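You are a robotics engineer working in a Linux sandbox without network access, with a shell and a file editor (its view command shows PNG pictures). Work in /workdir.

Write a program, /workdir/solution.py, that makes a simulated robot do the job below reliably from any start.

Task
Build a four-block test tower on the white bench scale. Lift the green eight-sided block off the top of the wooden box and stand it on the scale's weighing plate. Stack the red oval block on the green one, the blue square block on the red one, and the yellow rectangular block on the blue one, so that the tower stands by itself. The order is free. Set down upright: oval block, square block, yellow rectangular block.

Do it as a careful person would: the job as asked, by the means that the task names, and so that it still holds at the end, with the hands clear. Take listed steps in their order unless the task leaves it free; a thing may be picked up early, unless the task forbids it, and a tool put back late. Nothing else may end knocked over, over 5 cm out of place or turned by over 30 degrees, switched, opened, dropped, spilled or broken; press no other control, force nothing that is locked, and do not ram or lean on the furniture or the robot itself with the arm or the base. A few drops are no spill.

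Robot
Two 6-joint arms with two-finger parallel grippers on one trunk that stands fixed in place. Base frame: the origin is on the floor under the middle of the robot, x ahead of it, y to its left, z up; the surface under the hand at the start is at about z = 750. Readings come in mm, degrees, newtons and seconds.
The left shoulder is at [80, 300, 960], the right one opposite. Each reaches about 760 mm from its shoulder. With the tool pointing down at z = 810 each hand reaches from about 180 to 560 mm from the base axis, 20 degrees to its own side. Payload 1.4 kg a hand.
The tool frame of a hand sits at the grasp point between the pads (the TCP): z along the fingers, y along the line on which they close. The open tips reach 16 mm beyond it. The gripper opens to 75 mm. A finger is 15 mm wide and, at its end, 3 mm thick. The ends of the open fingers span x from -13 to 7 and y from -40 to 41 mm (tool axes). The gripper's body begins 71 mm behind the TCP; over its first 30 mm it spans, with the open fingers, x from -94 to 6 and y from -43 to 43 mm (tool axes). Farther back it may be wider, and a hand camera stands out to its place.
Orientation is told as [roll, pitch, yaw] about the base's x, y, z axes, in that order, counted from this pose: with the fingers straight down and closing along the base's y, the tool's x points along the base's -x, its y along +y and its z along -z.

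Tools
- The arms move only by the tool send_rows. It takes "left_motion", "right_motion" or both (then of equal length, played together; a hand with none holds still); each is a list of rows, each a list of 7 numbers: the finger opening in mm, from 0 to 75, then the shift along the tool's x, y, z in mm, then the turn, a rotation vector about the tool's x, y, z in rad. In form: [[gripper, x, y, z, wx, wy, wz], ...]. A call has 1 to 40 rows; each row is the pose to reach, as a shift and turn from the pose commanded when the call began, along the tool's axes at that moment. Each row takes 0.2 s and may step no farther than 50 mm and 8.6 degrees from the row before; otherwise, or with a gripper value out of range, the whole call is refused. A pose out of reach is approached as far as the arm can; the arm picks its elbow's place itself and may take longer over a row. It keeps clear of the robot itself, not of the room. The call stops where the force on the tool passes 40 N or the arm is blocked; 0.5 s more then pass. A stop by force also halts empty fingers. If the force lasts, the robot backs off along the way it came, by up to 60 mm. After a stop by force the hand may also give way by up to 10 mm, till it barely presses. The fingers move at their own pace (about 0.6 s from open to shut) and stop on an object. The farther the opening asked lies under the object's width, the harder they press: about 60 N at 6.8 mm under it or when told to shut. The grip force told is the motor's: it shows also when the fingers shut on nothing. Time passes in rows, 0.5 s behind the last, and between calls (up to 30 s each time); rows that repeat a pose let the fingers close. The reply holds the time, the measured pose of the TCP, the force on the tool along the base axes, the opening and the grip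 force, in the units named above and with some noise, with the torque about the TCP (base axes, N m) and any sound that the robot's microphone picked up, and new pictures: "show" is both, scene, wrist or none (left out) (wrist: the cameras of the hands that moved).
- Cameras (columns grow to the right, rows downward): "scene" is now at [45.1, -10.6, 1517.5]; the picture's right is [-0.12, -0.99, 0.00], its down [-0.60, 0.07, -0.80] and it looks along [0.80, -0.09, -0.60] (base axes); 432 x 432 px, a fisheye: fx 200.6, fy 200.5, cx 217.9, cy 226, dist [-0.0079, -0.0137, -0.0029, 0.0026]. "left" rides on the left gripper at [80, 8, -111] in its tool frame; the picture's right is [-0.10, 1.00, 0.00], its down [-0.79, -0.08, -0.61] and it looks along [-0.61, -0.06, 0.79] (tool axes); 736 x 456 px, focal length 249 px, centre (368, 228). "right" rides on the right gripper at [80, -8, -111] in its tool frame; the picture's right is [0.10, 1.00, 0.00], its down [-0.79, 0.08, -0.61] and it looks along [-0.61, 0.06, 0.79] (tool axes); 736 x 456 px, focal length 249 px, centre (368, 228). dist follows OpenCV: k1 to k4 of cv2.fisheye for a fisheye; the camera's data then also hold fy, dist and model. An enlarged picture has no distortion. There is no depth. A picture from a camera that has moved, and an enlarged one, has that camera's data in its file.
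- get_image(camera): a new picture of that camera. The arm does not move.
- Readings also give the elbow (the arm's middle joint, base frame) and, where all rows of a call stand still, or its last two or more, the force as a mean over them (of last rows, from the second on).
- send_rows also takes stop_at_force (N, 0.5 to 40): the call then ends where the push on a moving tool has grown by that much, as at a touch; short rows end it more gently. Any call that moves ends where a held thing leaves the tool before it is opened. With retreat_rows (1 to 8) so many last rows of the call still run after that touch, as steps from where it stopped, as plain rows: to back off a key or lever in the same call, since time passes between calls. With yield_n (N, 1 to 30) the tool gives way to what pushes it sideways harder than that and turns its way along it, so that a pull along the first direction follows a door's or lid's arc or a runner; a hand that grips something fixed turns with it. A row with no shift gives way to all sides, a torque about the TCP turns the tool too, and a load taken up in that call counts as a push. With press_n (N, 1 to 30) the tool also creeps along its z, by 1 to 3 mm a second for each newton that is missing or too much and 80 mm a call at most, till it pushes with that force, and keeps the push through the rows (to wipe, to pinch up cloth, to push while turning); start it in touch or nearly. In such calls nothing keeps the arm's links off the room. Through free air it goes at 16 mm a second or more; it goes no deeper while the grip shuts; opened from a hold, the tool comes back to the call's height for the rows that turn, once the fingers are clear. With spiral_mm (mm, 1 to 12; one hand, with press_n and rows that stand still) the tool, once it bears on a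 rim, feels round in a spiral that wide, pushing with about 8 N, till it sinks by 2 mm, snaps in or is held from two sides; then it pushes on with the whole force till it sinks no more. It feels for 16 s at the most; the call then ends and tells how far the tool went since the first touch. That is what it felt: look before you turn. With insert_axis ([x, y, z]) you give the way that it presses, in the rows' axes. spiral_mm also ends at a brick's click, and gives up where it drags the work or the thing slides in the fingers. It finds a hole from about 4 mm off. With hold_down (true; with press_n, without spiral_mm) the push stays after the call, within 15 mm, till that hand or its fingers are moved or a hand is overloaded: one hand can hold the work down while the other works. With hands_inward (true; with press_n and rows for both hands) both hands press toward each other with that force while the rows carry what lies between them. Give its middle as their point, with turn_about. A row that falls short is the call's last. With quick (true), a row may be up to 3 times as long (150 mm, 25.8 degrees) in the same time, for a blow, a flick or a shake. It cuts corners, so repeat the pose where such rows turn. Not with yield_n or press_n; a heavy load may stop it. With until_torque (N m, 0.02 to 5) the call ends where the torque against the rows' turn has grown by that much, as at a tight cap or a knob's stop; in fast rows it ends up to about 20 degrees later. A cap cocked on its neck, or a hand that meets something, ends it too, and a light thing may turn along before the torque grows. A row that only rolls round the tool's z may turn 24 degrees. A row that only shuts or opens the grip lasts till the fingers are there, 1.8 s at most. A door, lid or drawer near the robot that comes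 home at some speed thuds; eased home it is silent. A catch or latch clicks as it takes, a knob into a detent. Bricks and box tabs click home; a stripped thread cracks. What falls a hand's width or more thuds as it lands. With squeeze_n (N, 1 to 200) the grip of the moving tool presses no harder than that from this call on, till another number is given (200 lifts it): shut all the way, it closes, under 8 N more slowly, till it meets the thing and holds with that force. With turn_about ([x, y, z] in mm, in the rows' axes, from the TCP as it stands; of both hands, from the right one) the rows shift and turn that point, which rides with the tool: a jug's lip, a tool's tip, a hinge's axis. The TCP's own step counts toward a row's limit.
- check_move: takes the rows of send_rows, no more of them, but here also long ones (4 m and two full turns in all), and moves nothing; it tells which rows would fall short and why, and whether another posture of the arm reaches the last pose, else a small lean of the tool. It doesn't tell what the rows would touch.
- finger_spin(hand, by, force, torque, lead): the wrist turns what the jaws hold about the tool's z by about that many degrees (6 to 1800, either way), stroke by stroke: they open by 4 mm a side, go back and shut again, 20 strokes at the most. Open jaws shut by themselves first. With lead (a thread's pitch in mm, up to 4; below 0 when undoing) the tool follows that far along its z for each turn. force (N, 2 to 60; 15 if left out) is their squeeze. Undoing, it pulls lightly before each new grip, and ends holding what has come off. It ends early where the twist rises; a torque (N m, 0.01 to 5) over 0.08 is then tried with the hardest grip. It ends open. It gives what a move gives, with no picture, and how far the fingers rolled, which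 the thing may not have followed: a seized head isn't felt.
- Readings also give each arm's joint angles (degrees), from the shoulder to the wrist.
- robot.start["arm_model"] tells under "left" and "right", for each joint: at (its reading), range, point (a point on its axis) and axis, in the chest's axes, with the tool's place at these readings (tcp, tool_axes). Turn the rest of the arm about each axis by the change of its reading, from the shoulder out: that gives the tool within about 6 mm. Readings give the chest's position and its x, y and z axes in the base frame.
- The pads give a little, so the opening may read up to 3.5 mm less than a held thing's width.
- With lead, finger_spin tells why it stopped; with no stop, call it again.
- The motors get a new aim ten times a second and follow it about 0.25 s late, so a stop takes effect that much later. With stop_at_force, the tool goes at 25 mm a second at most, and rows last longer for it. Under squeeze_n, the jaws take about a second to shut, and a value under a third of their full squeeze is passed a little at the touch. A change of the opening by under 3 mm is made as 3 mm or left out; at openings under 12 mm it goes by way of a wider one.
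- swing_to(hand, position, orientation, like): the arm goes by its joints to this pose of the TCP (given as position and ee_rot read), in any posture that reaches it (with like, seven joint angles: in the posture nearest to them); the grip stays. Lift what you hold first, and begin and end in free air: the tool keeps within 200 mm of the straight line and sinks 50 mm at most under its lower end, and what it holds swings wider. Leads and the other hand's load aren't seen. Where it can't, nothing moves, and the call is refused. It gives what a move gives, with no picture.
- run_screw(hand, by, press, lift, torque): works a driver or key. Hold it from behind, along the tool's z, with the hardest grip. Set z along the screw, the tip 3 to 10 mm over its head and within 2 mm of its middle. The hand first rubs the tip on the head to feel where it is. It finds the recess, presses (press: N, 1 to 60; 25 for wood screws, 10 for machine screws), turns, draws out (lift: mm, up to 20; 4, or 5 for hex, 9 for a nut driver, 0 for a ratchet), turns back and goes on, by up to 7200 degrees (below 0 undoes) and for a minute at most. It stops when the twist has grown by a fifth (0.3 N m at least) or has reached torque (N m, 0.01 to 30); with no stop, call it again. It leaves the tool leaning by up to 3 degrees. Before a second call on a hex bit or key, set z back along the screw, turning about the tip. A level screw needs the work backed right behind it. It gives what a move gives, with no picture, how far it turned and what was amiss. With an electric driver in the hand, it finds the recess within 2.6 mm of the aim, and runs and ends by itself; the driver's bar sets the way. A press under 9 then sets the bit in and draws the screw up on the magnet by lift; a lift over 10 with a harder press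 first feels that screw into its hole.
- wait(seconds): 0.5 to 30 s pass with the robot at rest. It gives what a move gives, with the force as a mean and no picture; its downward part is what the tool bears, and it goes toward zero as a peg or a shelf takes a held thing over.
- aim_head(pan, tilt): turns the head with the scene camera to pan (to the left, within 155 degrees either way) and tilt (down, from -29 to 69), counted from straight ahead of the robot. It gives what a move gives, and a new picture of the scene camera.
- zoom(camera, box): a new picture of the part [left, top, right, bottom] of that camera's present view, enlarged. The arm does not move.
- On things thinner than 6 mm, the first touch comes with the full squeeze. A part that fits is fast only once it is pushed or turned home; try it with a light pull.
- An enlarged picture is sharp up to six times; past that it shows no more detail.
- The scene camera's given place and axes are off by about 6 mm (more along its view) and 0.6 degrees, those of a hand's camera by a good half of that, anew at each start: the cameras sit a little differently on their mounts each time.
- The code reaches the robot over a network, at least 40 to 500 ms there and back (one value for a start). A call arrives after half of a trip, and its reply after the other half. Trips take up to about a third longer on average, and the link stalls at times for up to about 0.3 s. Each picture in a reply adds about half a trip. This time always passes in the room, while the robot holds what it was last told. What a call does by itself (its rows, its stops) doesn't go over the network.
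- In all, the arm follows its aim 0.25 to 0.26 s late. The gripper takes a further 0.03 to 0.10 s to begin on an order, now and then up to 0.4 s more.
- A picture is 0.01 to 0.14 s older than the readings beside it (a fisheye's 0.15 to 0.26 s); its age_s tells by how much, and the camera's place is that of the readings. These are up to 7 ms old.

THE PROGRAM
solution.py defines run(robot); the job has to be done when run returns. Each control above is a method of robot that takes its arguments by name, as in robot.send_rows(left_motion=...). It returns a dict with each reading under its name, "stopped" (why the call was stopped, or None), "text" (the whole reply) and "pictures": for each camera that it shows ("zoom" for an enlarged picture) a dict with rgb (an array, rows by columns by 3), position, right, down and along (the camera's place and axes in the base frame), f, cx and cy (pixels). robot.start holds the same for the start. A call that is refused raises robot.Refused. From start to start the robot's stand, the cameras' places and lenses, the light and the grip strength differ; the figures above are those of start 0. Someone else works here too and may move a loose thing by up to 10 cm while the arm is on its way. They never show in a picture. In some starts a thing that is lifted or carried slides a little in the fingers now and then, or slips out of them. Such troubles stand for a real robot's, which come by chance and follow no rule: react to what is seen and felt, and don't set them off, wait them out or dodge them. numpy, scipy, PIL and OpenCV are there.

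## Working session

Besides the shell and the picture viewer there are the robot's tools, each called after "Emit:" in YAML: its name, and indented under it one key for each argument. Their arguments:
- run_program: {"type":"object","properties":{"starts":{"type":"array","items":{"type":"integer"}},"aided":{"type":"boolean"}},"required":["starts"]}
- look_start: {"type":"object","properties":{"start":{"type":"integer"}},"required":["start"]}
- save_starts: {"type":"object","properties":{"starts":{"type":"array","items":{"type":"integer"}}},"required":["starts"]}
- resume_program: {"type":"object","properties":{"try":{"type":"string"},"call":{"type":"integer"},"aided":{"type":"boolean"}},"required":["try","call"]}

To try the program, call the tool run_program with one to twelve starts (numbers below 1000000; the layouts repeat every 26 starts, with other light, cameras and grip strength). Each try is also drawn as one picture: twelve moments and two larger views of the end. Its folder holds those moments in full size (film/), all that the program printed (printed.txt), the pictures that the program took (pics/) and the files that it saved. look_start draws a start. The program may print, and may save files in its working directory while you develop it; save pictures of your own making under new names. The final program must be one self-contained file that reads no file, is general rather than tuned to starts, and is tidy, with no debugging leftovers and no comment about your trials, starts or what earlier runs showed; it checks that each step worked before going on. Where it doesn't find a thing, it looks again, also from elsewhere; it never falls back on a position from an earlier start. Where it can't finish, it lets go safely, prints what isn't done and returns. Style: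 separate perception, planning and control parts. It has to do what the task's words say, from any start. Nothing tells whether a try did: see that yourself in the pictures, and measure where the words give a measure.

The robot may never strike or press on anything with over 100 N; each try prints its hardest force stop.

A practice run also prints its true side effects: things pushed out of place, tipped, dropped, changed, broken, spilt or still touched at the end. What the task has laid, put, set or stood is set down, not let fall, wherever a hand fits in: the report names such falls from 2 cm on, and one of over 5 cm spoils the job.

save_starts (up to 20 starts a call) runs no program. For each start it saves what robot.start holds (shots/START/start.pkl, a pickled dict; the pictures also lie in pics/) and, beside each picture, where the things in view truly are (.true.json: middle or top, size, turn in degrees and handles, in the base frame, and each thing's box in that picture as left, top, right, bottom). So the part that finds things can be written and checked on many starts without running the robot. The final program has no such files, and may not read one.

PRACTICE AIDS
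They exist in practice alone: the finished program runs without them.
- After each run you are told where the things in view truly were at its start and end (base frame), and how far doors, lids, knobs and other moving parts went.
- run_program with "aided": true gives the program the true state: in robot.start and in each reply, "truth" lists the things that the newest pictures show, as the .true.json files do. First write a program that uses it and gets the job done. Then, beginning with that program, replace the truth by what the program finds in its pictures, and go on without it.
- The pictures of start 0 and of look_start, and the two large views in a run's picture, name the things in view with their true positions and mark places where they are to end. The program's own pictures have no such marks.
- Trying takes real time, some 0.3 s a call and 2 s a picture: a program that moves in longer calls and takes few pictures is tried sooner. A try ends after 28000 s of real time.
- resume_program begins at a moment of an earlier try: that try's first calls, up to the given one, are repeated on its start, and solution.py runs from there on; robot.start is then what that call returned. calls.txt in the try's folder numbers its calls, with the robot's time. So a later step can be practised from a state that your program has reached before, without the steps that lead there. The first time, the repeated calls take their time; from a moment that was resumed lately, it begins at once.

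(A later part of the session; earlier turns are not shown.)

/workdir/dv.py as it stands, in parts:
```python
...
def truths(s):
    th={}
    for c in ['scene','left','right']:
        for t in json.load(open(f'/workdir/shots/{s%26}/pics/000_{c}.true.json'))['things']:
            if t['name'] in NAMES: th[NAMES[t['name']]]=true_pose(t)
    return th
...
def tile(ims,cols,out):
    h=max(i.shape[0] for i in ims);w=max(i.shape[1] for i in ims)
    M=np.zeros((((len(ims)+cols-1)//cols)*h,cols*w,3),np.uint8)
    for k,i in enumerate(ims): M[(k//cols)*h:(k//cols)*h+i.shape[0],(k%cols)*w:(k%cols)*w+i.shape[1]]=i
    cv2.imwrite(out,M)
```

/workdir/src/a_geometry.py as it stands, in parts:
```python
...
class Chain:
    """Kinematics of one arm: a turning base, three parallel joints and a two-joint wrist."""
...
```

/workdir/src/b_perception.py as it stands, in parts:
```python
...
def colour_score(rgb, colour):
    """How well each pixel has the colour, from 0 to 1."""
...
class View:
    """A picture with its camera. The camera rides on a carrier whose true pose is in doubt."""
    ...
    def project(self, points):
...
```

```bash
cd /workdir && cat src/b_perception.py && cat dv.py && cat solution.py && nproc && free -g
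```

```text
# ======================================================================
# Perception
# ======================================================================

def colour_score(rgb, colour):
    """How well each pixel has the colour, from 0 to 1."""
    r, g, b = np.moveaxis(rgb, -1, 0)
    top = rgb.max(axis=-1) + 20.0
    if colour == "red":
        score = ((r - g) - 1.2 * np.abs(g - b)) / top / 0.45
    elif colour == "green":
        score = np.minimum((g - r) / 0.35, (g - b) / 0.12) / top
    elif colour == "blue":
        score = np.minimum((b - r) / 0.35, (b - g) / 0.2) / top
    elif colour == "yellow":
        score = np.minimum((2 * g - r - b) / 0.45, (r - 0.85 * g) / 0.1) / top
    elif colour == "white":
        score = np.minimum(1.3 - 3.5 * (top - 20 - rgb.min(axis=-1)) / top, (top - 90) / 50)
    else:
        score = np.zeros_like(r)
    return np.clip(score, 0, 1).astype(np.float32)


def sample(image, pixels):
    """The image read between its pixels; pixels has the shape (m, n, 2)."""
    return cv2.remap(image, pixels.astype(np.float32), None, cv2.INTER_LINEAR,
                     borderMode=cv2.BORDER_REPLICATE)


class View:
    """A picture with its camera. The camera rides on a carrier whose true pose is in doubt."""

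    def __init__(self, picture, carrier=None):
        self.rgb = cv2.GaussianBlur(np.asarray(picture["rgb"], np.float32), (0, 0), 0.9)
        axes = np.array([picture["right"], picture["down"], picture["along"]], float).T
        camera = Pose(np.array(picture["position"], float), Rotation.from_matrix(axes).as_matrix())
        self.carrier = camera if carrier is None else carrier
        self.mount = self.carrier.inverse() @ camera
        self.focal = np.array([picture["f"], picture.get("fy", picture["f"])], float)
        self.centre = np.array([picture["cx"], picture["cy"]], float) - 0.5
        self.fisheye = picture["dist"] if picture.get("model") == "fisheye" else None
        self.size = np.array(self.rgb.shape[1::-1])
        self.blinds = []
        self._scores = {}

    @property
    def camera(self):
        return self.carrier @ self.mount

    def score(self, colour):
        if colour not in self._scores:
            self._scores[colour] = colour_score(self.rgb, colour)
        return self._scores[colour]

    def project(self, points):
        local = self.camera.local(points)
        flat = local[..., :2] / np.maximum(local[..., 2:], 1.0)
        if self.fisheye is not None:
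            radius = np.maximum(np.linalg.norm(flat, axis=-1, keepdims=True), 1e-9)
            angle = np.arctan(radius)
            bend = 1 + sum(k * angle ** (2 * n + 2) for n, k in enumerate(self.fisheye))
            flat = flat * angle * bend / radius
        return flat * self.focal + self.centre

    def ray(self, pixel):
        return unit(self.camera.R @ np.r_[(np.asarray(pixel) - self.centre) / self.focal, 1.0])

    def at_height(self, pixel, z):
        ray, eye = self.ray(pixel), self.camera.p
        return eye + ray * (z - eye[2]) / min(ray[2], -1e-3)

    def holds(self, pixels, border=4):
        return ((pixels > border) & (pixels < self.size - 1 - border)).all(axis=-1)

    def pixels_per_mm(self, point):
        return self.focal[0] / max(self.camera.local(point)[2], 1.0)


@dataclass(eq=False)
class Body:
    """A thing to be fitted to a picture. A held one has its pose in the carrier's frame."""
    kind: Kind
    pose: Pose
    doubt: np.ndarray
    held: bool = False
    support: float = 0.0
    seen: float = 0.0

    def __post_init__(self):
        self.expected = self.pose

    def in_room(self, view):
        return view.carrier @ self.pose if self.held else self.pose


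def doubt(level, height, tilt_degrees, yaw_degrees):
    return np.array([level, level, height, tilt_degrees * DEG, tilt_degrees * DEG, yaw_degrees * DEG])


@dataclass
class Edges:
    """The unhidden edge samples of a body in a view."""
    points: np.ndarray
    pixels: np.ndarray
    normals: np.ndarray
    outline: np.ndarray
    share: float


def trace_edges(view, body, others=()):
    pose, eye = body.in_room(view), view.camera.p
    points, ways, sides, outline = body.kind.shape.seen_edges(pose.local(eye))
    points = pose.place(points)
    pixels = view.project(points)
    way = unit(view.project(points + 0.1 * ways @ pose.R.T) - pixels)
    normals = way[:, ::-1] * [1, -1]
    outward = view.project(points + 0.1 * sides @ pose.R.T) - pixels
    normals *= np.where((normals * outward).sum(axis=1, keepdims=True) < 0, -1, 1)
    keep = view.holds(pixels) & (view.camera.local(points)[:, 2] > 15)
    screens = [(other.kind.shape, other.in_room(view), 0.8) for other in others if other is not body]
    screens += [(solid, view.carrier, 0.0) for solid in view.blinds if not body.held]
    lifted = points + 3.0 * unit(eye - points)
    for solid, where, margin in screens:
        keep &= ~solid.hides(where.local(eye), where.local(lifted), margin)
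    return Edges(points[keep], pixels[keep], normals[keep], outline[keep], float(keep.mean()))


def edge_profiles(view, edges, colour, offsets):
    """Edge strength at offsets along each sample's normal; the own colour ending counts extra."""
    across = edges.normals[:, None, :]
    steps = np.r_[offsets[0] - 1, offsets, offsets[-1] + 1][None, :, None]
    spots = [edges.pixels[:, None, :] + steps * across + slide * across[..., ::-1] * [1, -1]
             for slide in (-2.0, 0.0, 2.0)]
    rgb = np.mean([sample(view.rgb, spot) for spot in spots], axis=0)
    own = np.mean([sample(view.score(colour), spot) for spot in spots], axis=0)
    contrast = np.linalg.norm(rgb[:, 2:] - rgb[:, :-2], axis=-1) / (rgb[:, 1:-1].max(axis=-1) + 40)
    fading = (own[:, :-2] - own[:, 2:]) * edges.outline[:, None]
    return contrast, fading


def find_edges(view, edges, colour, reach):
    """For each sample: how far along its normal the picture's edge lies, and how clear it is."""
    offsets = np.arange(-np.ceil(reach) - 1, np.ceil(reach) + 1.5)
    contrast, fading = edge_profiles(view, edges, colour, offsets)
    strength = np.maximum(contrast + 0.25 * fading, 0)
    inner = strength[:, 1:-1]
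    peaks = (inner >= strength[:, :-2]) & (inner > strength[:, 2:])
    merit = np.sqrt(inner) * peaks * np.exp(-0.5 * (offsets[1:-1] / reach) ** 2)
    rows, best = np.arange(len(merit)), merit.argmax(axis=1) + 1
    left, top, right = (strength[rows, best + k] for k in (-1, 0, 1))
    fraction = np.clip(0.5 * (right - left) / np.maximum(2 * top - left - right, 1e-6), -0.5, 0.5)
    return offsets[best] + fraction, np.clip(top / 0.08 - 0.2, 0, 1) * (merit.max(axis=1) > 0)


def fit(view, bodies, carrier_doubt=None, reaches=(3.0, 2.0, 1.2, 0.8, 0.6), expected=None):
    """Moves the bodies, and the camera's carrier if it is in doubt, onto the picture's edges.

    The edges are sought within each of the reaches (mm) in turn. Each body is left with the
    share of its edges that are in view (seen) and of those that were found (support).
    """
    expected = view.carrier if expected is None else expected
    doubts = [np.full(6, 1e-6) if carrier_doubt is None else carrier_doubt] + [b.doubt for b in bodies]
    stiffness = np.concatenate(doubts) ** -2.0
    for reach in reaches:
        rows, gaps, clarity, widths = [], [], [], []
        for k, body in enumerate(bodies):
            edges = trace_edges(view, body, bodies)
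            body.seen, body.support = edges.share, 0.0
            if len(edges.points) < 4:
                continue
            zoom = view.focal[0] / view.camera.local(edges.points)[:, 2]
            pixels = max(2.0, min(reach * np.median(zoom), 25.0))
            gap, clear = find_edges(view, edges, body.kind.colour, pixels)
            body.support = float(np.mean(clear * (np.abs(gap) < np.maximum(1.2, 0.5 * zoom))))
            noise = np.hypot(0.7 * zoom, 1.2)
            rows.append(_edge_slopes(view, body, edges, zoom, k, len(bodies)) / noise[:, None])
            gaps.append(gap / noise)
            clarity.append(clear * np.where(edges.outline, 1.0, 0.4))
            widths.append(0.35 * pixels / noise)
        if not rows:
            return
        rows, gaps, clarity, widths = map(np.concatenate, (rows, gaps, clarity, widths))
        strain = np.concatenate([view.carrier.beyond(expected)] + [b.pose.beyond(b.expected) for b in bodies])
        step = np.zeros(len(strain))
        for _ in range(5):
            weighted = rows.T * (clarity / (1 + ((gaps - rows @ step) / widths) ** 2))
            step = np.linalg.solve(weighted @ rows + np.diag(stiffness), weighted @ gaps - stiffness * strain)
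        view.carrier = view.carrier.nudged(step[:6])
        for body, part in zip(bodies, step[6:].reshape(-1, 6)):
            body.pose = body.pose.nudged(part)


def _edge_slopes(view, body, edges, zoom, index, count):
    """How each sample moves along its normal (pixels) with the carrier's and the bodies' poses."""
    flat = (edges.pixels - view.centre) / view.focal
    pull = np.c_[edges.normals, -(edges.normals * flat).sum(axis=1)] * zoom[:, None] @ view.camera.R.T
    twist = np.cross(edges.points - body.in_room(view).p, pull)
    rows = np.zeros((len(pull), 6 + 6 * count))
    if body.held:
        pull, twist = pull @ view.carrier.R, twist @ view.carrier.R
    else:
        rows[:, :6] = -np.c_[pull, np.cross(edges.points - view.carrier.p, pull)]
    rows[:, 6 + 6 * index:12 + 6 * index] = np.c_[pull, twist]
    return rows


def match_outline(view, body, others=(), reach=25.0, sizes=(0.92, 0.96, 1.0, 1.04, 1.08)):
    """Slides the body's picture over the view, within reach (mm) and at several sizes.

    Gives the best score and the shift of the body in the room that goes with it.
    """
    edges = trace_edges(view, body, others)
    if edges.outline.sum() < 8:
        return -1.0, np.zeros(3)
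    centre = body.in_room(view).p
    zoom, middle = view.pixels_per_mm(centre), view.project(centre)
    grain = max(1.0, zoom * (0.8 if body.kind in TOWER else 2.5))
    maps = _coarse_maps(view, body.kind.colour, grain)
    thin = slice(None, None, max(1, len(edges.points) // 90))
    pixels, normals, outline = edges.pixels[thin], edges.normals[thin], edges.outline[thin]
    way = np.round(np.arctan2(normals[:, 1], normals[:, 0]) / np.pi * 8).astype(int) % 8
    span = int(np.clip(reach * zoom / grain, 1, 70))
    best = (-1.0, None, None)
    for size in sizes:
        spots = (middle + (pixels - middle) * size + 0.5) / grain - 0.5
        total = _sum_patches(maps, way, spots, span) / len(spots)
        rim, out = spots[outline], normals[outline]
        plain = np.full(len(rim), 8)
        total += 0.7 * (_sum_patches(maps, plain, rim - 3 * out, span)
                        - _sum_patches(maps, plain, rim + 3 * out, span)) / max(1, len(rim))
        row, column = np.unravel_index(total.argmax(), total.shape)
        if total[row, column] > best[0]:
            best = (float(total[row, column]), middle + (np.array([column, row]) - span) * grain, size)
    score, pixel, size = best
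    depth = view.camera.local(centre)[2] / size
    return score, view.camera.place(np.r_[(pixel - view.centre) / view.focal, 1.0] * depth) - centre


MAP_BORDER = 90


def _coarse_maps(view, colour, grain):
    """Shrunken maps of edge strength in eight directions, and of the colour."""
    def shrink(image):
        return cv2.resize(image, None, fx=1 / grain, fy=1 / grain, interpolation=cv2.INTER_AREA)
    rgb = shrink(view.rgb)
    level = 8 * (rgb.max(axis=-1) + 40)
    dx, dy = cv2.Sobel(rgb, cv2.CV_32F, 1, 0), cv2.Sobel(rgb, cv2.CV_32F, 0, 1)
    whole = np.sqrt((dx ** 2 + dy ** 2).sum(axis=-1)) / level
    maps = []
    for angle in np.arange(8) * np.pi / 8:
        part = np.linalg.norm(dx * np.float32(np.cos(angle)) + dy * np.float32(np.sin(angle)), axis=-1) / level
        maps.append(cv2.GaussianBlur((part / (whole + 1e-4)) ** 4 * whole / (whole + 0.04), (0, 0), 0.8))
    maps.append(shrink(view.score(colour)))
    return np.pad(np.array(maps), ((0, 0), (MAP_BORDER, MAP_BORDER), (MAP_BORDER, MAP_BORDER)))


def _sum_patches(maps, layers, spots, span):
    total = np.zeros((2 * span + 1, 2 * span + 1), np.float32)
    corners = np.clip(np.round(spots).astype(int) + MAP_BORDER - span, 0,
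                      np.array(maps.shape[:0:-1]) - 2 * span - 1)
    for layer, (x, y) in zip(layers, corners):
        total += maps[layer, y:y + 2 * span + 1, x:x + 2 * span + 1]
    return total
import glob,pickle,sys,time,json,types
_src=''.join(open(f).read() for f in sorted(glob.glob('/workdir/src/[a-y]_*.py')))
S=types.ModuleType('S');sys.modules['S']=S
exec(compile(_src,'SRC','exec'),S.__dict__)
globals().update({k:v for k,v in S.__dict__.items() if not k.startswith('__')})
np.set_printoptions(suppress=True,linewidth=220,precision=2)
NAMES={'octagon block':GREEN,'oval block':RED,'square block':BLUE,'rectangle block':YELLOW,'bench scale':SCALE,'shape sorter box':BOX}
def rpy(a): return Rotation.from_euler('xyz',a,degrees=True).as_matrix()@FINGERS_DOWN
def true_pose(t):
    R=yawed((t['yaw']+90)*DEG)
    if t['tilt']>45: R=R@turn([0,np.pi/2,0])
    return Pose(np.array(t['centre'],float)+(UP*6.5 if t['name']=='bench scale' else 0),R)
def truths(s):
    th={}
    for c in ['scene','left','right']:
        for t in json.load(open(f'/workdir/shots/{s%26}/pics/000_{c}.true.json'))['things']:
            if t['name'] in NAMES: th[NAMES[t['name']]]=true_pose(t)
    return th
def draw(view,bodies,k=1,crop=None):
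    im=cv2.resize(view.rgb.astype(np.uint8),None,fx=k,fy=k,interpolation=cv2.INTER_CUBIC)[:,:,::-1].copy()
    for b in bodies:
        e=trace_edges(view,b,bodies)
        for p,o in zip(e.pixels,e.outline):
            cv2.circle(im,tuple(int(round(x)) for x in ((p+.5)*k-.5)),1,(255,0,255) if o else (255,255,0),-1)
    return im
def tile(ims,cols,out):
    h=max(i.shape[0] for i in ims);w=max(i.shape[1] for i in ims)
    M=np.zeros((((len(ims)+cols-1)//cols)*h,cols*w,3),np.uint8)
    for k,i in enumerate(ims): M[(k//cols)*h:(k//cols)*h+i.shape[0],(k%cols)*w:(k%cols)*w+i.shape[1]]=i
    cv2.imwrite(out,M)
import numpy as np, time, pickle
from scipy.spatial.transform import Rotation as Rot
R0=np.diag([-1.,1.,-1.])
def rot(v): return Rot.from_rotvec(v).as_matrix()
def rvec(R): return Rot.from_matrix(R).as_rotvec()
def from_rpy(a): return Rot.from_euler('xyz',a,degrees=True).as_matrix()@R0
def to_rpy(R): return Rot.from_matrix(R@R0.T).as_euler('xyz',degrees=True)
def lean(psi,tilt): return from_rpy([0,-tilt,psi])
class Arm:
    def __init__(s,robot,side,log):
        s.robot=robot;s.side=side;s.log=log
        st=robot.start
        s.p=np.array(st[side+'_position'],float);s.R=from_rpy(st[side+'_ee_rot']);s.g=75.;s.last=st
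    def swing(s,p,R):
        r=s.robot.swing_to(hand=s.side,position=[float(x) for x in p],orientation=[float(x) for x in to_rpy(R)])
        s.p=np.array(p,float);s.R=R;s.note('swing',r);return r
    def note(s,tag,r):
        s.last=r
        mp=np.array(r[s.side+'_position']);mR=from_rpy(r[s.side+'_ee_rot'])
        print(tag,s.side,'t',r['clock'],'cmd',s.p.round(1),'err',(mp-s.p).round(1),'rerr',np.degrees(rvec(mR@s.R.T)).round(1),'F',r[s.side+'_ft_force'],'g',r[s.side+'_grip_width'],r[s.side+'_gripper_force'],'q',r[s.side+'_joint angles'],r['stopped'])
        s.log.append((tag,s.side,s.p.copy(),s.R.copy(),r))
    def move(s,p,R=None,g=None,step=25,turn=6,hold=0,tag='move',**kw):
        R=s.R if R is None else R; g=s.g if g is None else g
        d=s.R.T@(np.array(p,float)-s.p);w=rvec(s.R.T@R)
        n=int(max(1,np.ceil(np.linalg.norm(d)/step),np.ceil(np.degrees(np.linalg.norm(w))/turn)))
        rows=[[float(g)]+[float(x) for x in np.r_[d,w]*(k+1)/n] for k in range(n)]
        rows+=[rows[-1]]*hold
        r=s.robot.send_rows(**{s.side+'_motion':rows},**kw)
        s.p=np.array(p,float);s.R=R;s.g=g;s.note(tag,r);return r
class Chain:
    def __init__(s,start,side):
        m=start['arm_model'][side]
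        s.use=[i for i,a in enumerate(m['axis']) if np.linalg.norm(a)>0.5]
        C=np.array(start['chest axes'],float).T;c=np.array(start['chest position'],float)
        s.at=np.radians(np.array(m['at'])[s.use]);s.rng=np.radians(np.array(m['range'])[s.use])
        s.pt=np.array(m['point'])[s.use]@C.T+c
        ax=np.array(m['axis'])[s.use]@C.T;s.ax=ax/np.linalg.norm(ax,axis=1)[:,None]
        s.tcp=C@np.array(m['tcp'])+c
        u,_,v=np.linalg.svd(C@np.array(m['tool_axes']).T);s.R=u@v
    def fk(s,q,jac=False):
        R=np.eye(3);t=np.zeros(3);P=[];A=[]
        for a,p,d in zip(s.ax,s.pt,q-s.at):
            P.append(R@p+t);A.append(R@a)
            Q=rot(a*d);t=t+R@(p-Q@p);R=R@Q
        p=R@s.tcp+t
        if not jac: return p,R@s.R
        A=np.array(A);P=np.array(P)
        return p,R@s.R,np.vstack([np.cross(A,p-P).T,A.T])
    def ik(s,p,R,q=None):
        q=s.at.copy() if q is None else q.copy()
        W=np.array([1,1,1,200,200,200.])
        for it in range(60):
            pp,RR,J=s.fk(q,True)
            e=np.r_[p-pp,rvec(R@RR.T)]*W
            if np.linalg.norm(e)<0.005: break
            J=J*W[:,None]
            dq=np.linalg.solve(J.T@J+25*np.eye(6),J.T@e)
            dq*=min(1,0.4/np.abs(dq).max())
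            q=np.clip(q+dq,s.rng[:,0],s.rng[:,1])
        return q,np.linalg.norm(e)
def proj(pic,P):
    d=np.array(P)-pic['position'];v=np.array([d@pic['right'],d@pic['down'],d@pic['along']])
    if pic.get('model')=='fisheye':
        r=np.hypot(v[0],v[1]);th=np.arctan2(r,v[2]);k=pic['dist']
        td=th*(1+k[0]*th**2+k[1]*th**4+k[2]*th**6+k[3]*th**8)
        return np.array([pic['cx'],pic['cy']])+v[:2]/r*td*np.array([pic['f'],pic['fy']])
    return np.array([pic['cx'],pic['cy']])+v[:2]/v[2]*pic['f']
def run(robot):
    log=[]
    L=Arm(robot,'left',log);R=Arm(robot,'right',log)
    T={t['name']:t for t in robot.start['truth']}
    def zoom(cam,box,tag):
        r=robot.zoom(camera=cam,box=[int(x) for x in box]);log.append((tag,cam,None,None,r))
    L.swing([340,380,930],lean(10,10));R.swing([300,-450,930],lean(-20,10))
    r=robot.aim_head(pan=0,tilt=58);log.append(('head',None,None,None,r));sc=r['pictures']['scene']
    zoom('scene',[140,150,300,310],'over')
    C={n:np.array(T[n+' block']['centre']) for n in ['octagon','oval','square','rectangle']}
    for n,c in C.items():
        u=proj(sc,c);zoom('scene',[u[0]-36,u[1]-36,u[0]+36,u[1]+36],'sz '+n)
    def hover(A,c,psi,tilt,back,tag):
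        Rr=lean(psi,tilt);p=np.array(c)-Rr[:,2]*back
        A.move([A.p[0],A.p[1],max(A.p[2],p[2])],step=40)
        A.move([p[0],p[1],A.p[2]],Rr,step=40,turn=8)
        r=A.move(p,Rr,show='wrist',tag=tag,hold=2)
        u=proj(r['pictures'][A.side],c)
        zoom(A.side,[u[0]-120,u[1]-75,u[0]+120,u[1]+75],'z '+tag)
    hover(L,C['oval']+[0,0,6],0,15,60,'oval')
    L.move(L.p+[-40,0,50])
    hover(L,C['rectangle']+[0,0,6],0,10,60,'rectangle')
    L.move(L.p+[0,0,80]);L.move([340,380,930],lean(10,10),step=40)
    hover(R,C['square']+[0,0,6],0,25,60,'square')
    R.move(R.p+[0,-50,130])
    hover(R,C['octagon']+[0,0,6],45,45,60,'octagon')
    R.move(R.p+[-60,-60,0])
    pan=np.array(T['bench scale pan']['top'])
    hover(R,pan+[0,0,40],15,45,30,'pan45')
    hover(R,pan+[0,0,100],15,70,30,'pan70')
    hover(R,pan+[0,0,100],15,30,30,'pan30')
    ch=Chain(robot.start,'right')
    def rows_q(qs,tag):
        rows=[]
        for q in qs:
            p,Rr=ch.fk(q);rows.append([75.]+[float(x) for x in np.r_[R.R.T@(p-R.p),rvec(R.R.T@Rr)]])
        r=robot.send_rows(right_motion=rows);R.p,R.R=p,Rr;R.note(tag,r)
    q0,_=ch.ik(R.p,R.R)
    sg=np.array([1,1,-1,1,1,1])
    for a in list(np.arange(0.3,1.9,0.3))+list(np.arange(1.5,-1.9,-0.3))+list(np.arange(-1.5,0.1,0.3)):
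        rows_q([q0+np.radians(a)*sg],'cyc')
    d=np.radians([0.25,0.7,0.6,0.5,0.55,0.3])*sg
    rng=np.random.default_rng(0)
    for k in range(8):
        q=q0+np.radians(rng.uniform(-1,1,6))
        n=1 if k%2 else 2
        qs=[q+d*a for a in [2.2,-1.9,1.6,-1.3,1.1,-0.9,0.7,-0.5] for _ in range(n)]+[q]
        rows_q(qs,'dith%d'%n)
    pickle.dump(log,open('log.pkl','wb'))
2
               total        used        free      shared  buff/cache   available
Mem:               3           0           3           0           0           3
Swap:              0           0           0
```

View /workdir/start0/pics/000_scene.png

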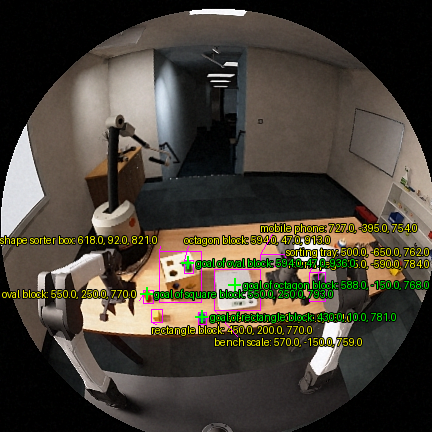

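```bash
cd /workdir && cat mont.py && ls runs/004_start0/pics | head -60 && cat shots/0/pics/000_scene.true.json | head -c 3500 && cat t8.py
```

```text
import sys,cv2,numpy as np
def mont(files,out,cols,scale=1.0):
    ims=[cv2.imread(f) for f in files]
    ims=[cv2.resize(i,None,fx=scale,fy=scale,interpolation=cv2.INTER_AREA if scale<1 else cv2.INTER_CUBIC) for i in ims]
    h=max(i.shape[0] for i in ims);w=max(i.shape[1] for i in ims)
    rows=(len(ims)+cols-1)//cols
    M=np.zeros((rows*h,cols*w,3),np.uint8)
    for k,i in enumerate(ims):
        M[(k//cols)*h:(k//cols)*h+i.shape[0],(k%cols)*w:(k%cols)*w+i.shape[1]]=i
    cv2.imwrite(out,M)
if __name__=='__main__':
    mont(sys.argv[4:],sys.argv[1],int(sys.argv[2]),float(sys.argv[3]))
000_left.json
000_left.png
000_right.json
000_right.png
000_scene.json
000_scene.png
003_scene.json
003_scene.png
004_zoom.json
004_zoom.png
005_zoom.json
005_zoom.png
006_zoom.json
006_zoom.png
007_zoom.json
007_zoom.png
008_zoom.json
008_zoom.png
012_left.json
012_left.png
013_zoom.json
013_zoom.png
018_left.json
018_left.png
019_zoom.json
019_zoom.png
025_right.json
025_right.png
027_zoom.json
027_zoom.png
032_right.json
032_right.png
033_zoom.json
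033_zoom.png
038_right.json
038_right.png
039_zoom.json
039_zoom.png
043_right.json
043_right.png
044_zoom.json
044_zoom.png
047_right.json
047_right.png
049_zoom.json
049_zoom.png
{"time_s": 0.0, "things": [{"name": "octagon block", "centre": [594.0, 47.0, 913.0], "size": [33.0, 33.0, 40.0], "yaw": -90.0, "tilt": 0, "foot_top_z": [893.0, 933.0], "box": [184, 260, 193, 273]}, {"name": "bench scale pan", "top": [588.0, -150.0, 768.0], "size": [146.0, 140.0], "yaw": -90.0}, {"name": "oval block", "centre": [550.0, 250.0, 770.0], "size": [31.0, 45.0, 40.0], "yaw": -90.0, "tilt": 0, "foot_top_z": [750.0, 790.0], "box": [143, 290, 153, 303]}, {"name": "square block", "centre": [430.0, 10.0, 764.0], "size": [28.0, 28.0, 40.0], "yaw": -90.0, "tilt": 90, "foot_top_z": [750.0, 778.0], "box": [198, 312, 206, 324]}, {"name": "rectangle block", "centre": [450.0, 200.0, 770.0], "size": [24.0, 38.0, 40.0], "yaw": -90.0, "tilt": 0, "foot_top_z": [750.0, 790.0], "box": [151, 309, 162, 322]}, {"name": "sliding lid", "centre": [602.0, 151.0, 829.0], "handles": [[597.0, 152.0, 866.0]], "moves": "slides", "axis": [0.0, 0.0, 1.0], "now": -0.0, "shut_open": [0.0, 120.0]}, {"name": "bench scale", "centre": [570.0, -150.0, 759.0], "size": [170.0, 220.0, 18.0], "yaw": -90.0, "tilt": 0, "foot_top_z": [750.0, 768.0], "box": [214, 269, 260, 310]}, {"name": "clover block", "centre": [580.0, 88.0, 814.0], "size": [36.0, 36.0, 40.0], "yaw": -4.0, "tilt": 79, "foot_top_z": [792.0, 836.0]}, {"name": "hexagon block", "centre": [575.0, 92.0, 776.0], "size": [38.0, 33.0, 40.0], "yaw": -70.0, "tilt": 90, "foot_top_z": [759.0, 793.0]}, {"name": "shape sorter box", "centre": [618.0, 92.0, 821.0], "size": [142.0, 140.0, 143.0], "yaw": -74.0, "tilt": 0, "foot_top_z": [750.0, 893.0], "box": [159, 251, 201, 302]},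 {"name": "diamond block", "centre": [587.0, 39.0, 819.0], "size": [49.0, 40.0, 40.0], "yaw": -40.0, "tilt": 0, "foot_top_z": [799.0, 839.0]}, {"name": "round peg", "centre": [535.0, -590.0, 784.0], "size": [22.0, 22.0, 60.0], "yaw": -90.0, "tilt": 0, "foot_top_z": [754.0, 814.0], "box": [318, 272, 325, 283]}, {"name": "mobile phone", "centre": [727.0, -395.0, 754.0], "size": [146.0, 70.0, 8.0], "yaw": -94.0, "tilt": 0, "foot_top_z": [750.0, 758.0], "box": [260, 254, 285, 266]}, {"name": "square peg", "centre": [535.0, -640.0, 784.0], "size": [18.0, 18.0, 60.0], "yaw": -90.0, "tilt": 0, "foot_top_z": [754.0, 814.0]}, {"name": "sorting tray", "centre": [500.0, -650.0, 762.0], "size": [200.0, 150.0, 25.0], "yaw": -90.0, "tilt": 0, "foot_top_z": [750.0, 775.0], "box": [309, 272, 325, 301]}, {"name": "hexagonal peg", "centre": [535.0, -690.0, 784.0], "size": [25.0, 22.0, 60.0], "yaw": -90.0, "tilt": 0, "foot_top_z": [754.0, 814.0]}]}import numpy as np,pickle,types,sys
S=types.ModuleType('S');sys.modules['S']=S;exec(open('src/a_geometry.py').read(),S.__dict__);globals().update({k:v for k,v in S.__dict__.items() if not k.startswith('__')})
import kin
for s in (0,1,6):
  st=pickle.load(open(f'shots/{s}/start.pkl','rb'))
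  for side in ('left','right'):
    c=Chain(st,side);k=kin.Chain(st,side)
    q=c.home+np.random.uniform(-.5,.5,(200,6))
    P,_=c.forward(q);q2=c.inverse(P)
    print(np.abs(q-q2).max()/DEG,max(np.linalg.norm(k.fk(x)[0]-p) for x,p in zip(q,P.p)),max(np.abs(k.fk(x)[1]-R).max() for x,R in zip(q,P.R)),c.limits[2]/DEG,c.wrist,c.forward(q[0])[0].p.shape)
```

```bash
cd /workdir && mkdir -p pics && python mont.py pics/m.png 4 1.0 runs/004_start{0,1,2,3}/pics/004_zoom.png runs/004_start{0,1,2,3}/pics/003_scene.png && python mont.py pics/m2.png 4 0.8 runs/004_start{0,2,6}/pics/00{5,6,7,8}_zoom.png
```

```text
(no output)
```

View /workdir/pics/m.png

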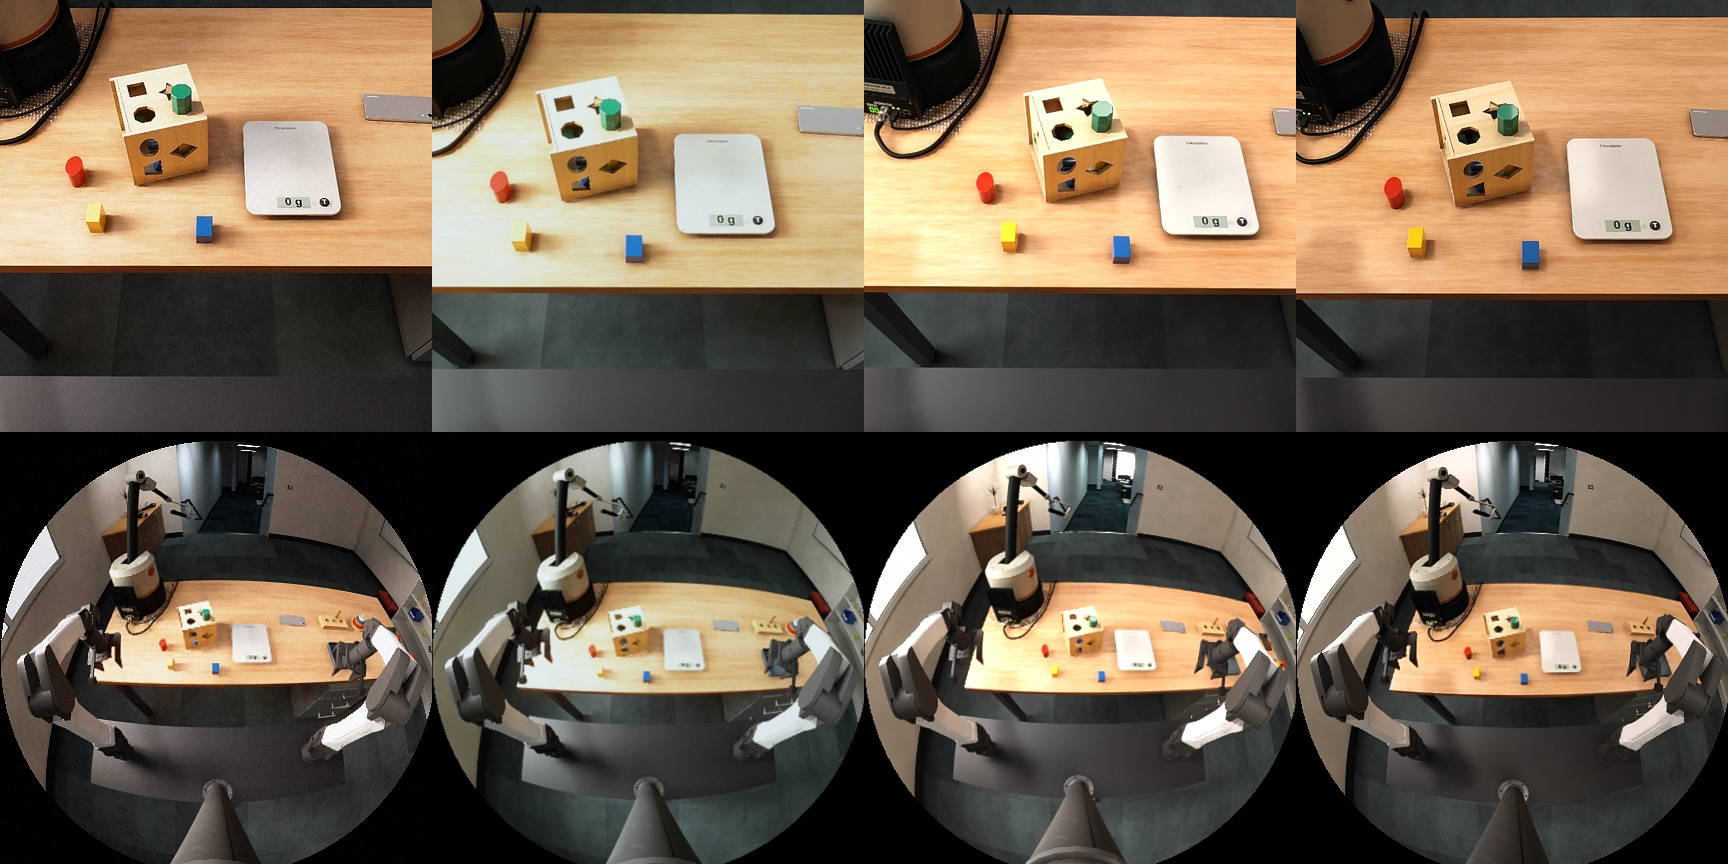

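View /workdir/pics/m2.png

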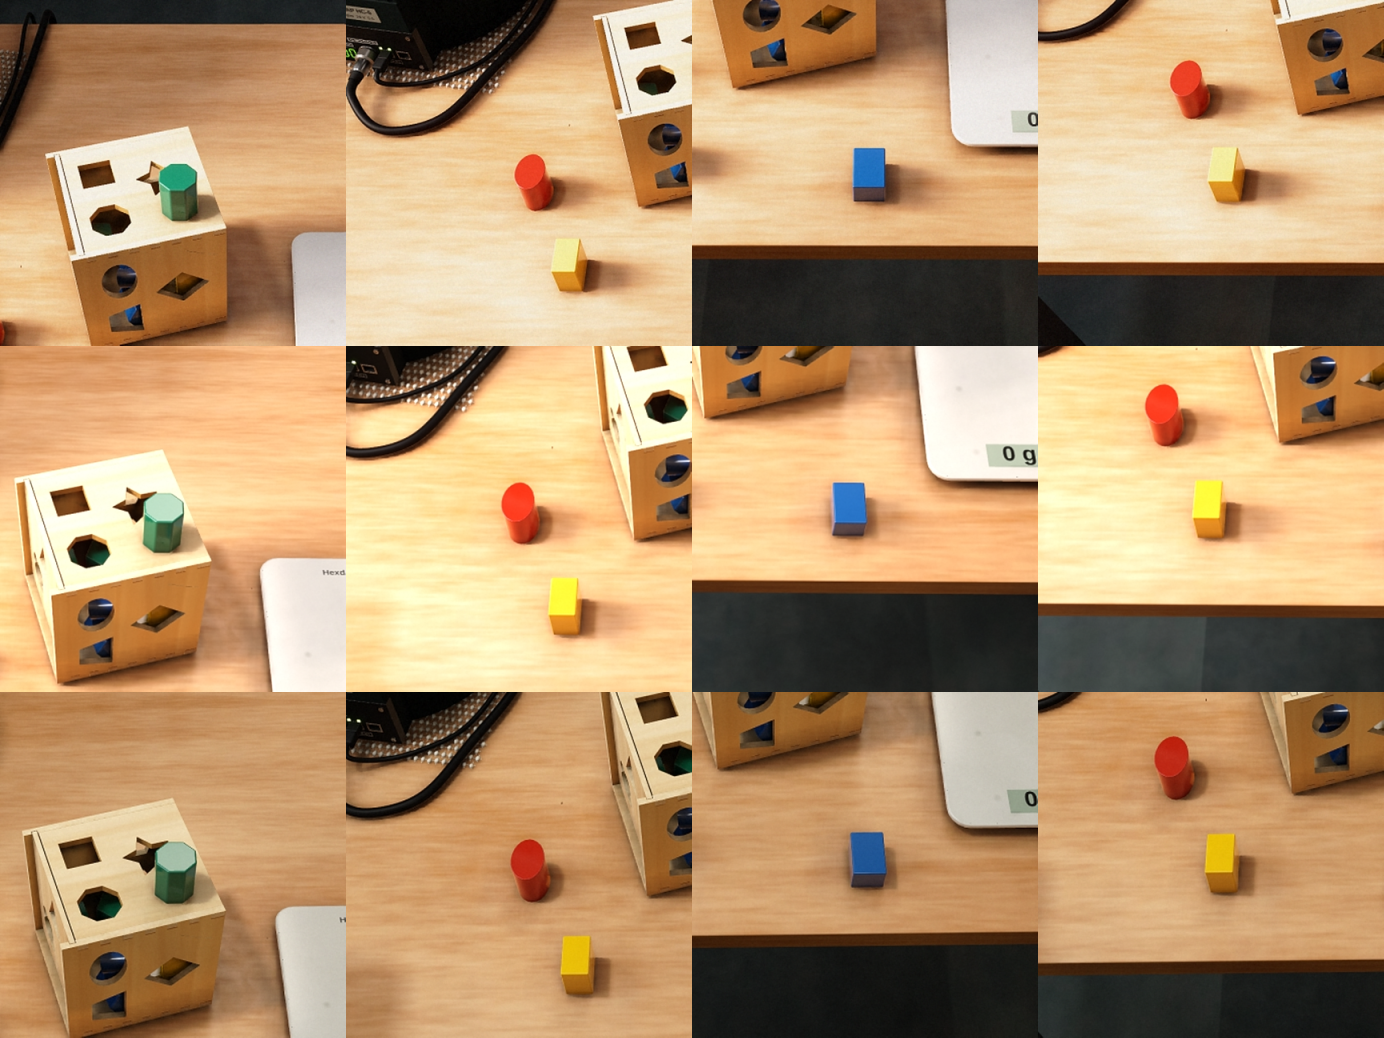

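```bash
cd /workdir && grep -l -i "tip" t*.py; cat t7.py | head -60; sed -i 's/R=yawed((t\[.yaw.\]+90)\*DEG)/R=turn_about(UP,(t["yaw"]+90)*DEG)/' dv.py; python - <<'E'
from dv import *
st=pickle.load(open('shots/0/start.pkl','rb'))
print({k:(v if k!='rgb' else v.shape) for k,v in st['pictures']['left'].items()})
print(Chain(st,'right').limits/DEG, Chain(st,'right').home/DEG, Chain(st,'right').wrist,Chain(st,'right').lengths)
ims=[]
for s in range(0,40):
    st=pickle.load(open(f'shots/{s}/start.pkl','rb'))
    v=View(st['pictures']['scene']);T=truths(s)
    u=v.project(T[YELLOW].p).astype(int)
    c=v.rgb[u[1]-45:u[1]+15,u[0]-25:u[0]+45]
    a=cv2.resize(c.astype(np.uint8)[:,:,::-1],None,fx=2,fy=2)
    b=cv2.resize((np.dstack([colour_score(c,'blue'),colour_score(c,'yellow'),colour_score(c,'red')])*255).astype(np.uint8),None,fx=2,fy=2)
    ims.append(np.vstack([a,b]))
tile(ims,10,'pics/m.png')
E
```

```text
t5.py
from dv import *
import kin
K={'oval':RED,'rectangle':YELLOW,'square':BLUE,'octagon':GREEN,'pan45':SCALE,'pan30':SCALE,'pan70':SCALE}
ims=[]
for s in [0,1,3,6]:
    l=pickle.load(open(f'runs/004_start{s}/log.pkl','rb'));T=truths(s);st=pickle.load(open(f'shots/{s}/start.pkl','rb'))
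    for i,e in enumerate(l):
        if e[0] in K:
            k=K[e[0]];side=e[1];r=e[4];ch=kin.Chain(st,side)
            tool=Pose(np.array(r[side+'_position']),rpy(r[side+'_ee_rot']))
            v=View(r['pictures'][side],tool)
            b=Body(k,T[k],doubt(.1,.1,.1,.1))
            if e[0]=='pan70':
                if s in(0,3): ims+=[r['pictures'][side]['rgb'][:,:,::-1]]
                continue
            sc,d=match_outline(v,b);v.carrier=v.carrier.shifted(-d)
            fit(v,[b],doubt(15,15,4,4),expected=tool,reaches=(3,3,2,2,1.2,.8,.6,.6) if k is not SCALE else (10,8,5,3))
            bs=[Body(kk,T[kk],doubt(.05,.05,.05,.05)) for kk in [SCALE,BOX,*TOWER]]
            fit(v,bs,doubt(15,15,4,4),expected=tool,reaches=(8,8,5,5,3,2,2,1.2,.8,.6,.6))
            q0,_=ch.ik(tool.p,tool.R);q1,_=ch.ik(v.carrier.p,v.carrier.R,q0)
            print(s,side,'%9s'%e[0],'q',np.degrees(q0).round(),'dq',np.degrees(q1-q0),v.carrier.beyond(tool)[:3],v.carrier.beyond(tool)[3:]/DEG)
tile(ims,2,'pics/m1.png')
{'position': array([316. , 309.7, 995.9]), 'right': array([ 0.1 ,  1.  , -0.01]), 'down': array([ 0.79, -0.07,  0.61]), 'along': array([ 0.61, -0.06, -0.79]), 'f': 249.3, 'cx': 368.0, 'cy': 228.0, 'age_s': 0.051, 'rgb': (456, 736, 3)}
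[[-148.    173.  ]
 [ -88.    118.  ]
 [  13.76  175.  ]
 [ -88.     88.  ]
 [   2.    178.  ]
 [-118.    118.  ]] [-0.23 26.83 93.24 59.86 89.88 -0.28] [ -44.07    0.03 -166.29] [263.99 252.24  74.05]
```

View /workdir/pics/m.png

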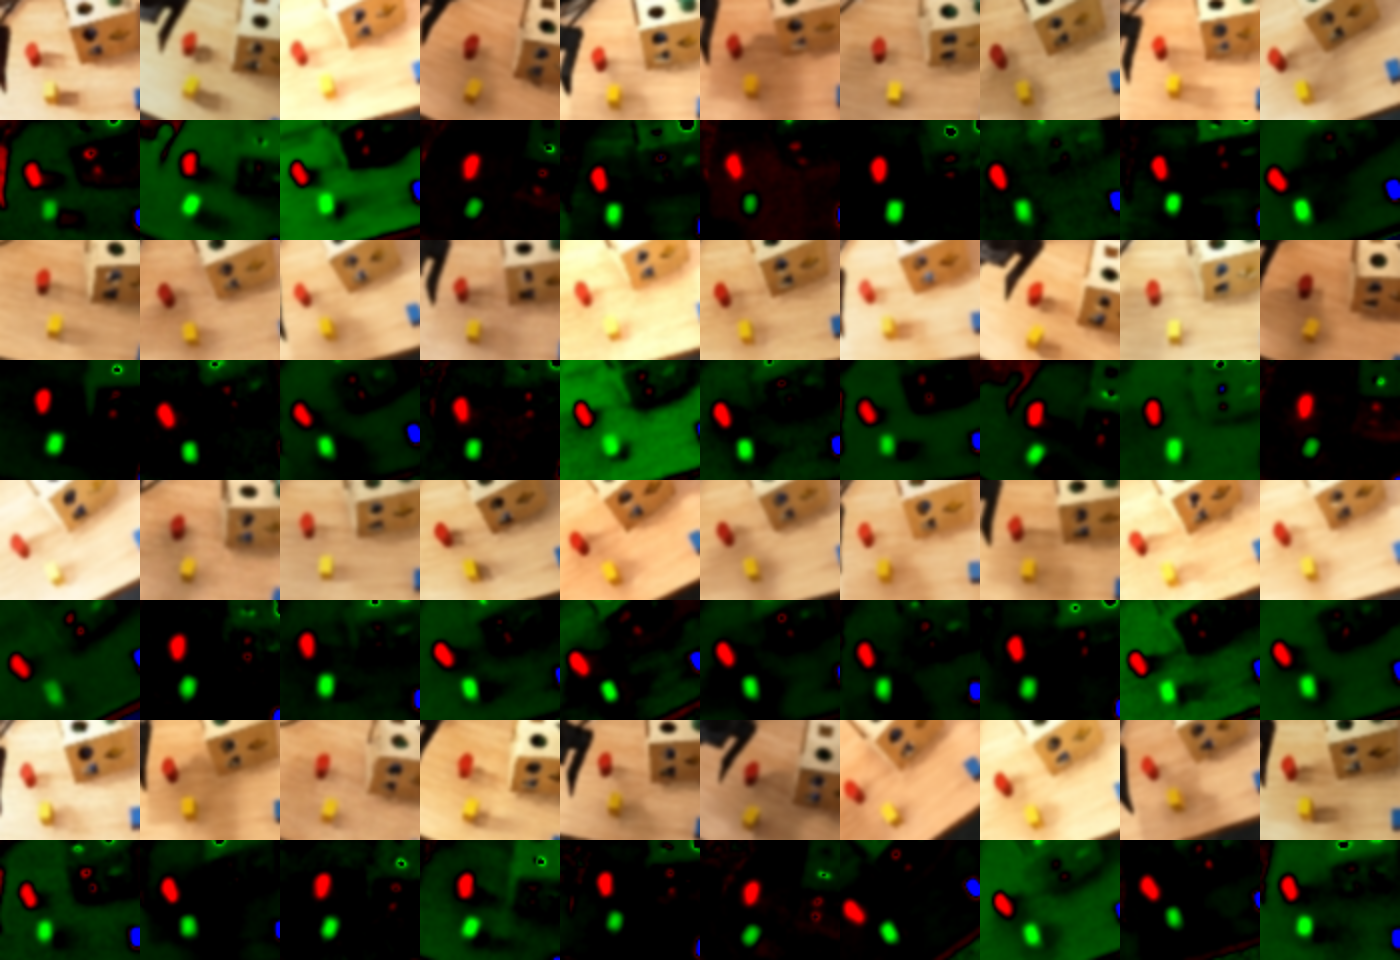

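```bash
cd /workdir && cat t5.py; python mont.py pics/m.png 2 1.0 shots/{0,2}/pics/000_{left,right}.png runs/004_start1/pics/{038_right,039_zoom}.png
```

```text
from dv import *
res={'left':[],'right':[]};acc={'left':[],'right':[]}
for s in range(40):
    st=pickle.load(open(f'shots/{s}/start.pkl','rb'))
    for side in res:
        tool=Pose(np.array(st[side+'_position']),rpy(st[side+'_ee_rot']))
        v=View(st['pictures'][side],tool);v.carrier=Pose()
        if s<2: print(side,v.mount.p,v.mount.R.T.round(3).ravel(),v.focal)
        g=v.rgb.max(-1);tips=[]
        for y in (-39,39):
            u=v.project(np.array([4.,y,16])).astype(int)
            w=g[u[1]-25:u[1]+25,u[0]-25:u[0]+25]
            m=(w<0.5*(np.percentile(w,5)+np.percentile(w,80))).astype(np.uint8)
            n,lab,stt,_=cv2.connectedComponentsWithStats(m)
            k=1+np.argmax(stt[1:,4]);ys,xs=np.nonzero(lab==k);t=ys.min()
            tips.append([xs[ys<t+2].mean()+u[0]-25,t+u[1]-25])
        res[side].append(((np.array(tips)-v.centre)/v.focal*249.3).ravel())
        acc[side].append(v)
for side in res:
    a=np.array(res[side]);print(side,np.median(a,0),a.std(0),'sep',np.percentile(a[:,2]-a[:,0],[0,10,50,90,100]),'u',np.percentile(a[:,0],[0,10,50,90,100]),'v',np.percentile(a[:,1],[0,10,50,90,100]))
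    print([round(float(v.focal[0])) for v in acc[side]])
    print(np.std([v.mount.p for v in acc[side]],0))
    print('start3',a[3])
v=acc['right'][3]
def ony(px,y):
    r=v.ray(np.array(px,float));e=v.camera.p;return e+r*(y-e[1])/r[1]
for px in [(436,203),(431,220),(431,260),(431,345),(478,279),(492,315),(463,346)]: print(px,ony(px,37.5))
for px in [(306,192),(308,215),(297,300),(262,284),(250,305)]: print(px,ony(px,-37.5))
for y in (50,55,60,65): print(y,ony((541,318),y),ony((181,320),-y),ony((215,273),-y+5),ony((461,237),y-12))[ WARN:0@0.090] global loadsave.cpp:275 findDecoder imread_('runs/004_start1/pics/039_zoom.png'): can't open/read file: check file path/integrity
Traceback (most recent call last):
  File "/workdir/mont.py", line 12, in <module>
    mont(sys.argv[4:],sys.argv[1],int(sys.argv[2]),float(sys.argv[3]))
    ~~~~^^^^^^^^^^^^^^^^^^^^^^^^^^^^^^^^^^^^^^^^^^^^^^^^^^^^^^^^^^^^^^
  File "/workdir/mont.py", line 4, in mont
    ims=[cv2.resize(i,None,fx=scale,fy=scale,interpolation=cv2.INTER_AREA if scale<1 else cv2.INTER_CUBIC) for i in ims]
         ~~~~~~~~~~^^^^^^^^^^^^^^^^^^^^^^^^^^^^^^^^^^^^^^^^^^^^^^^^^^^^^^^^^^^^^^^^^^^^^^^^^^^^^^^^^^^^^^^
cv2.error: OpenCV(4.12.0) /io/opencv/modules/imgproc/src/resize.cpp:4208: error: (-215:Assertion failed) !ssize.empty() in function 'resize'
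```

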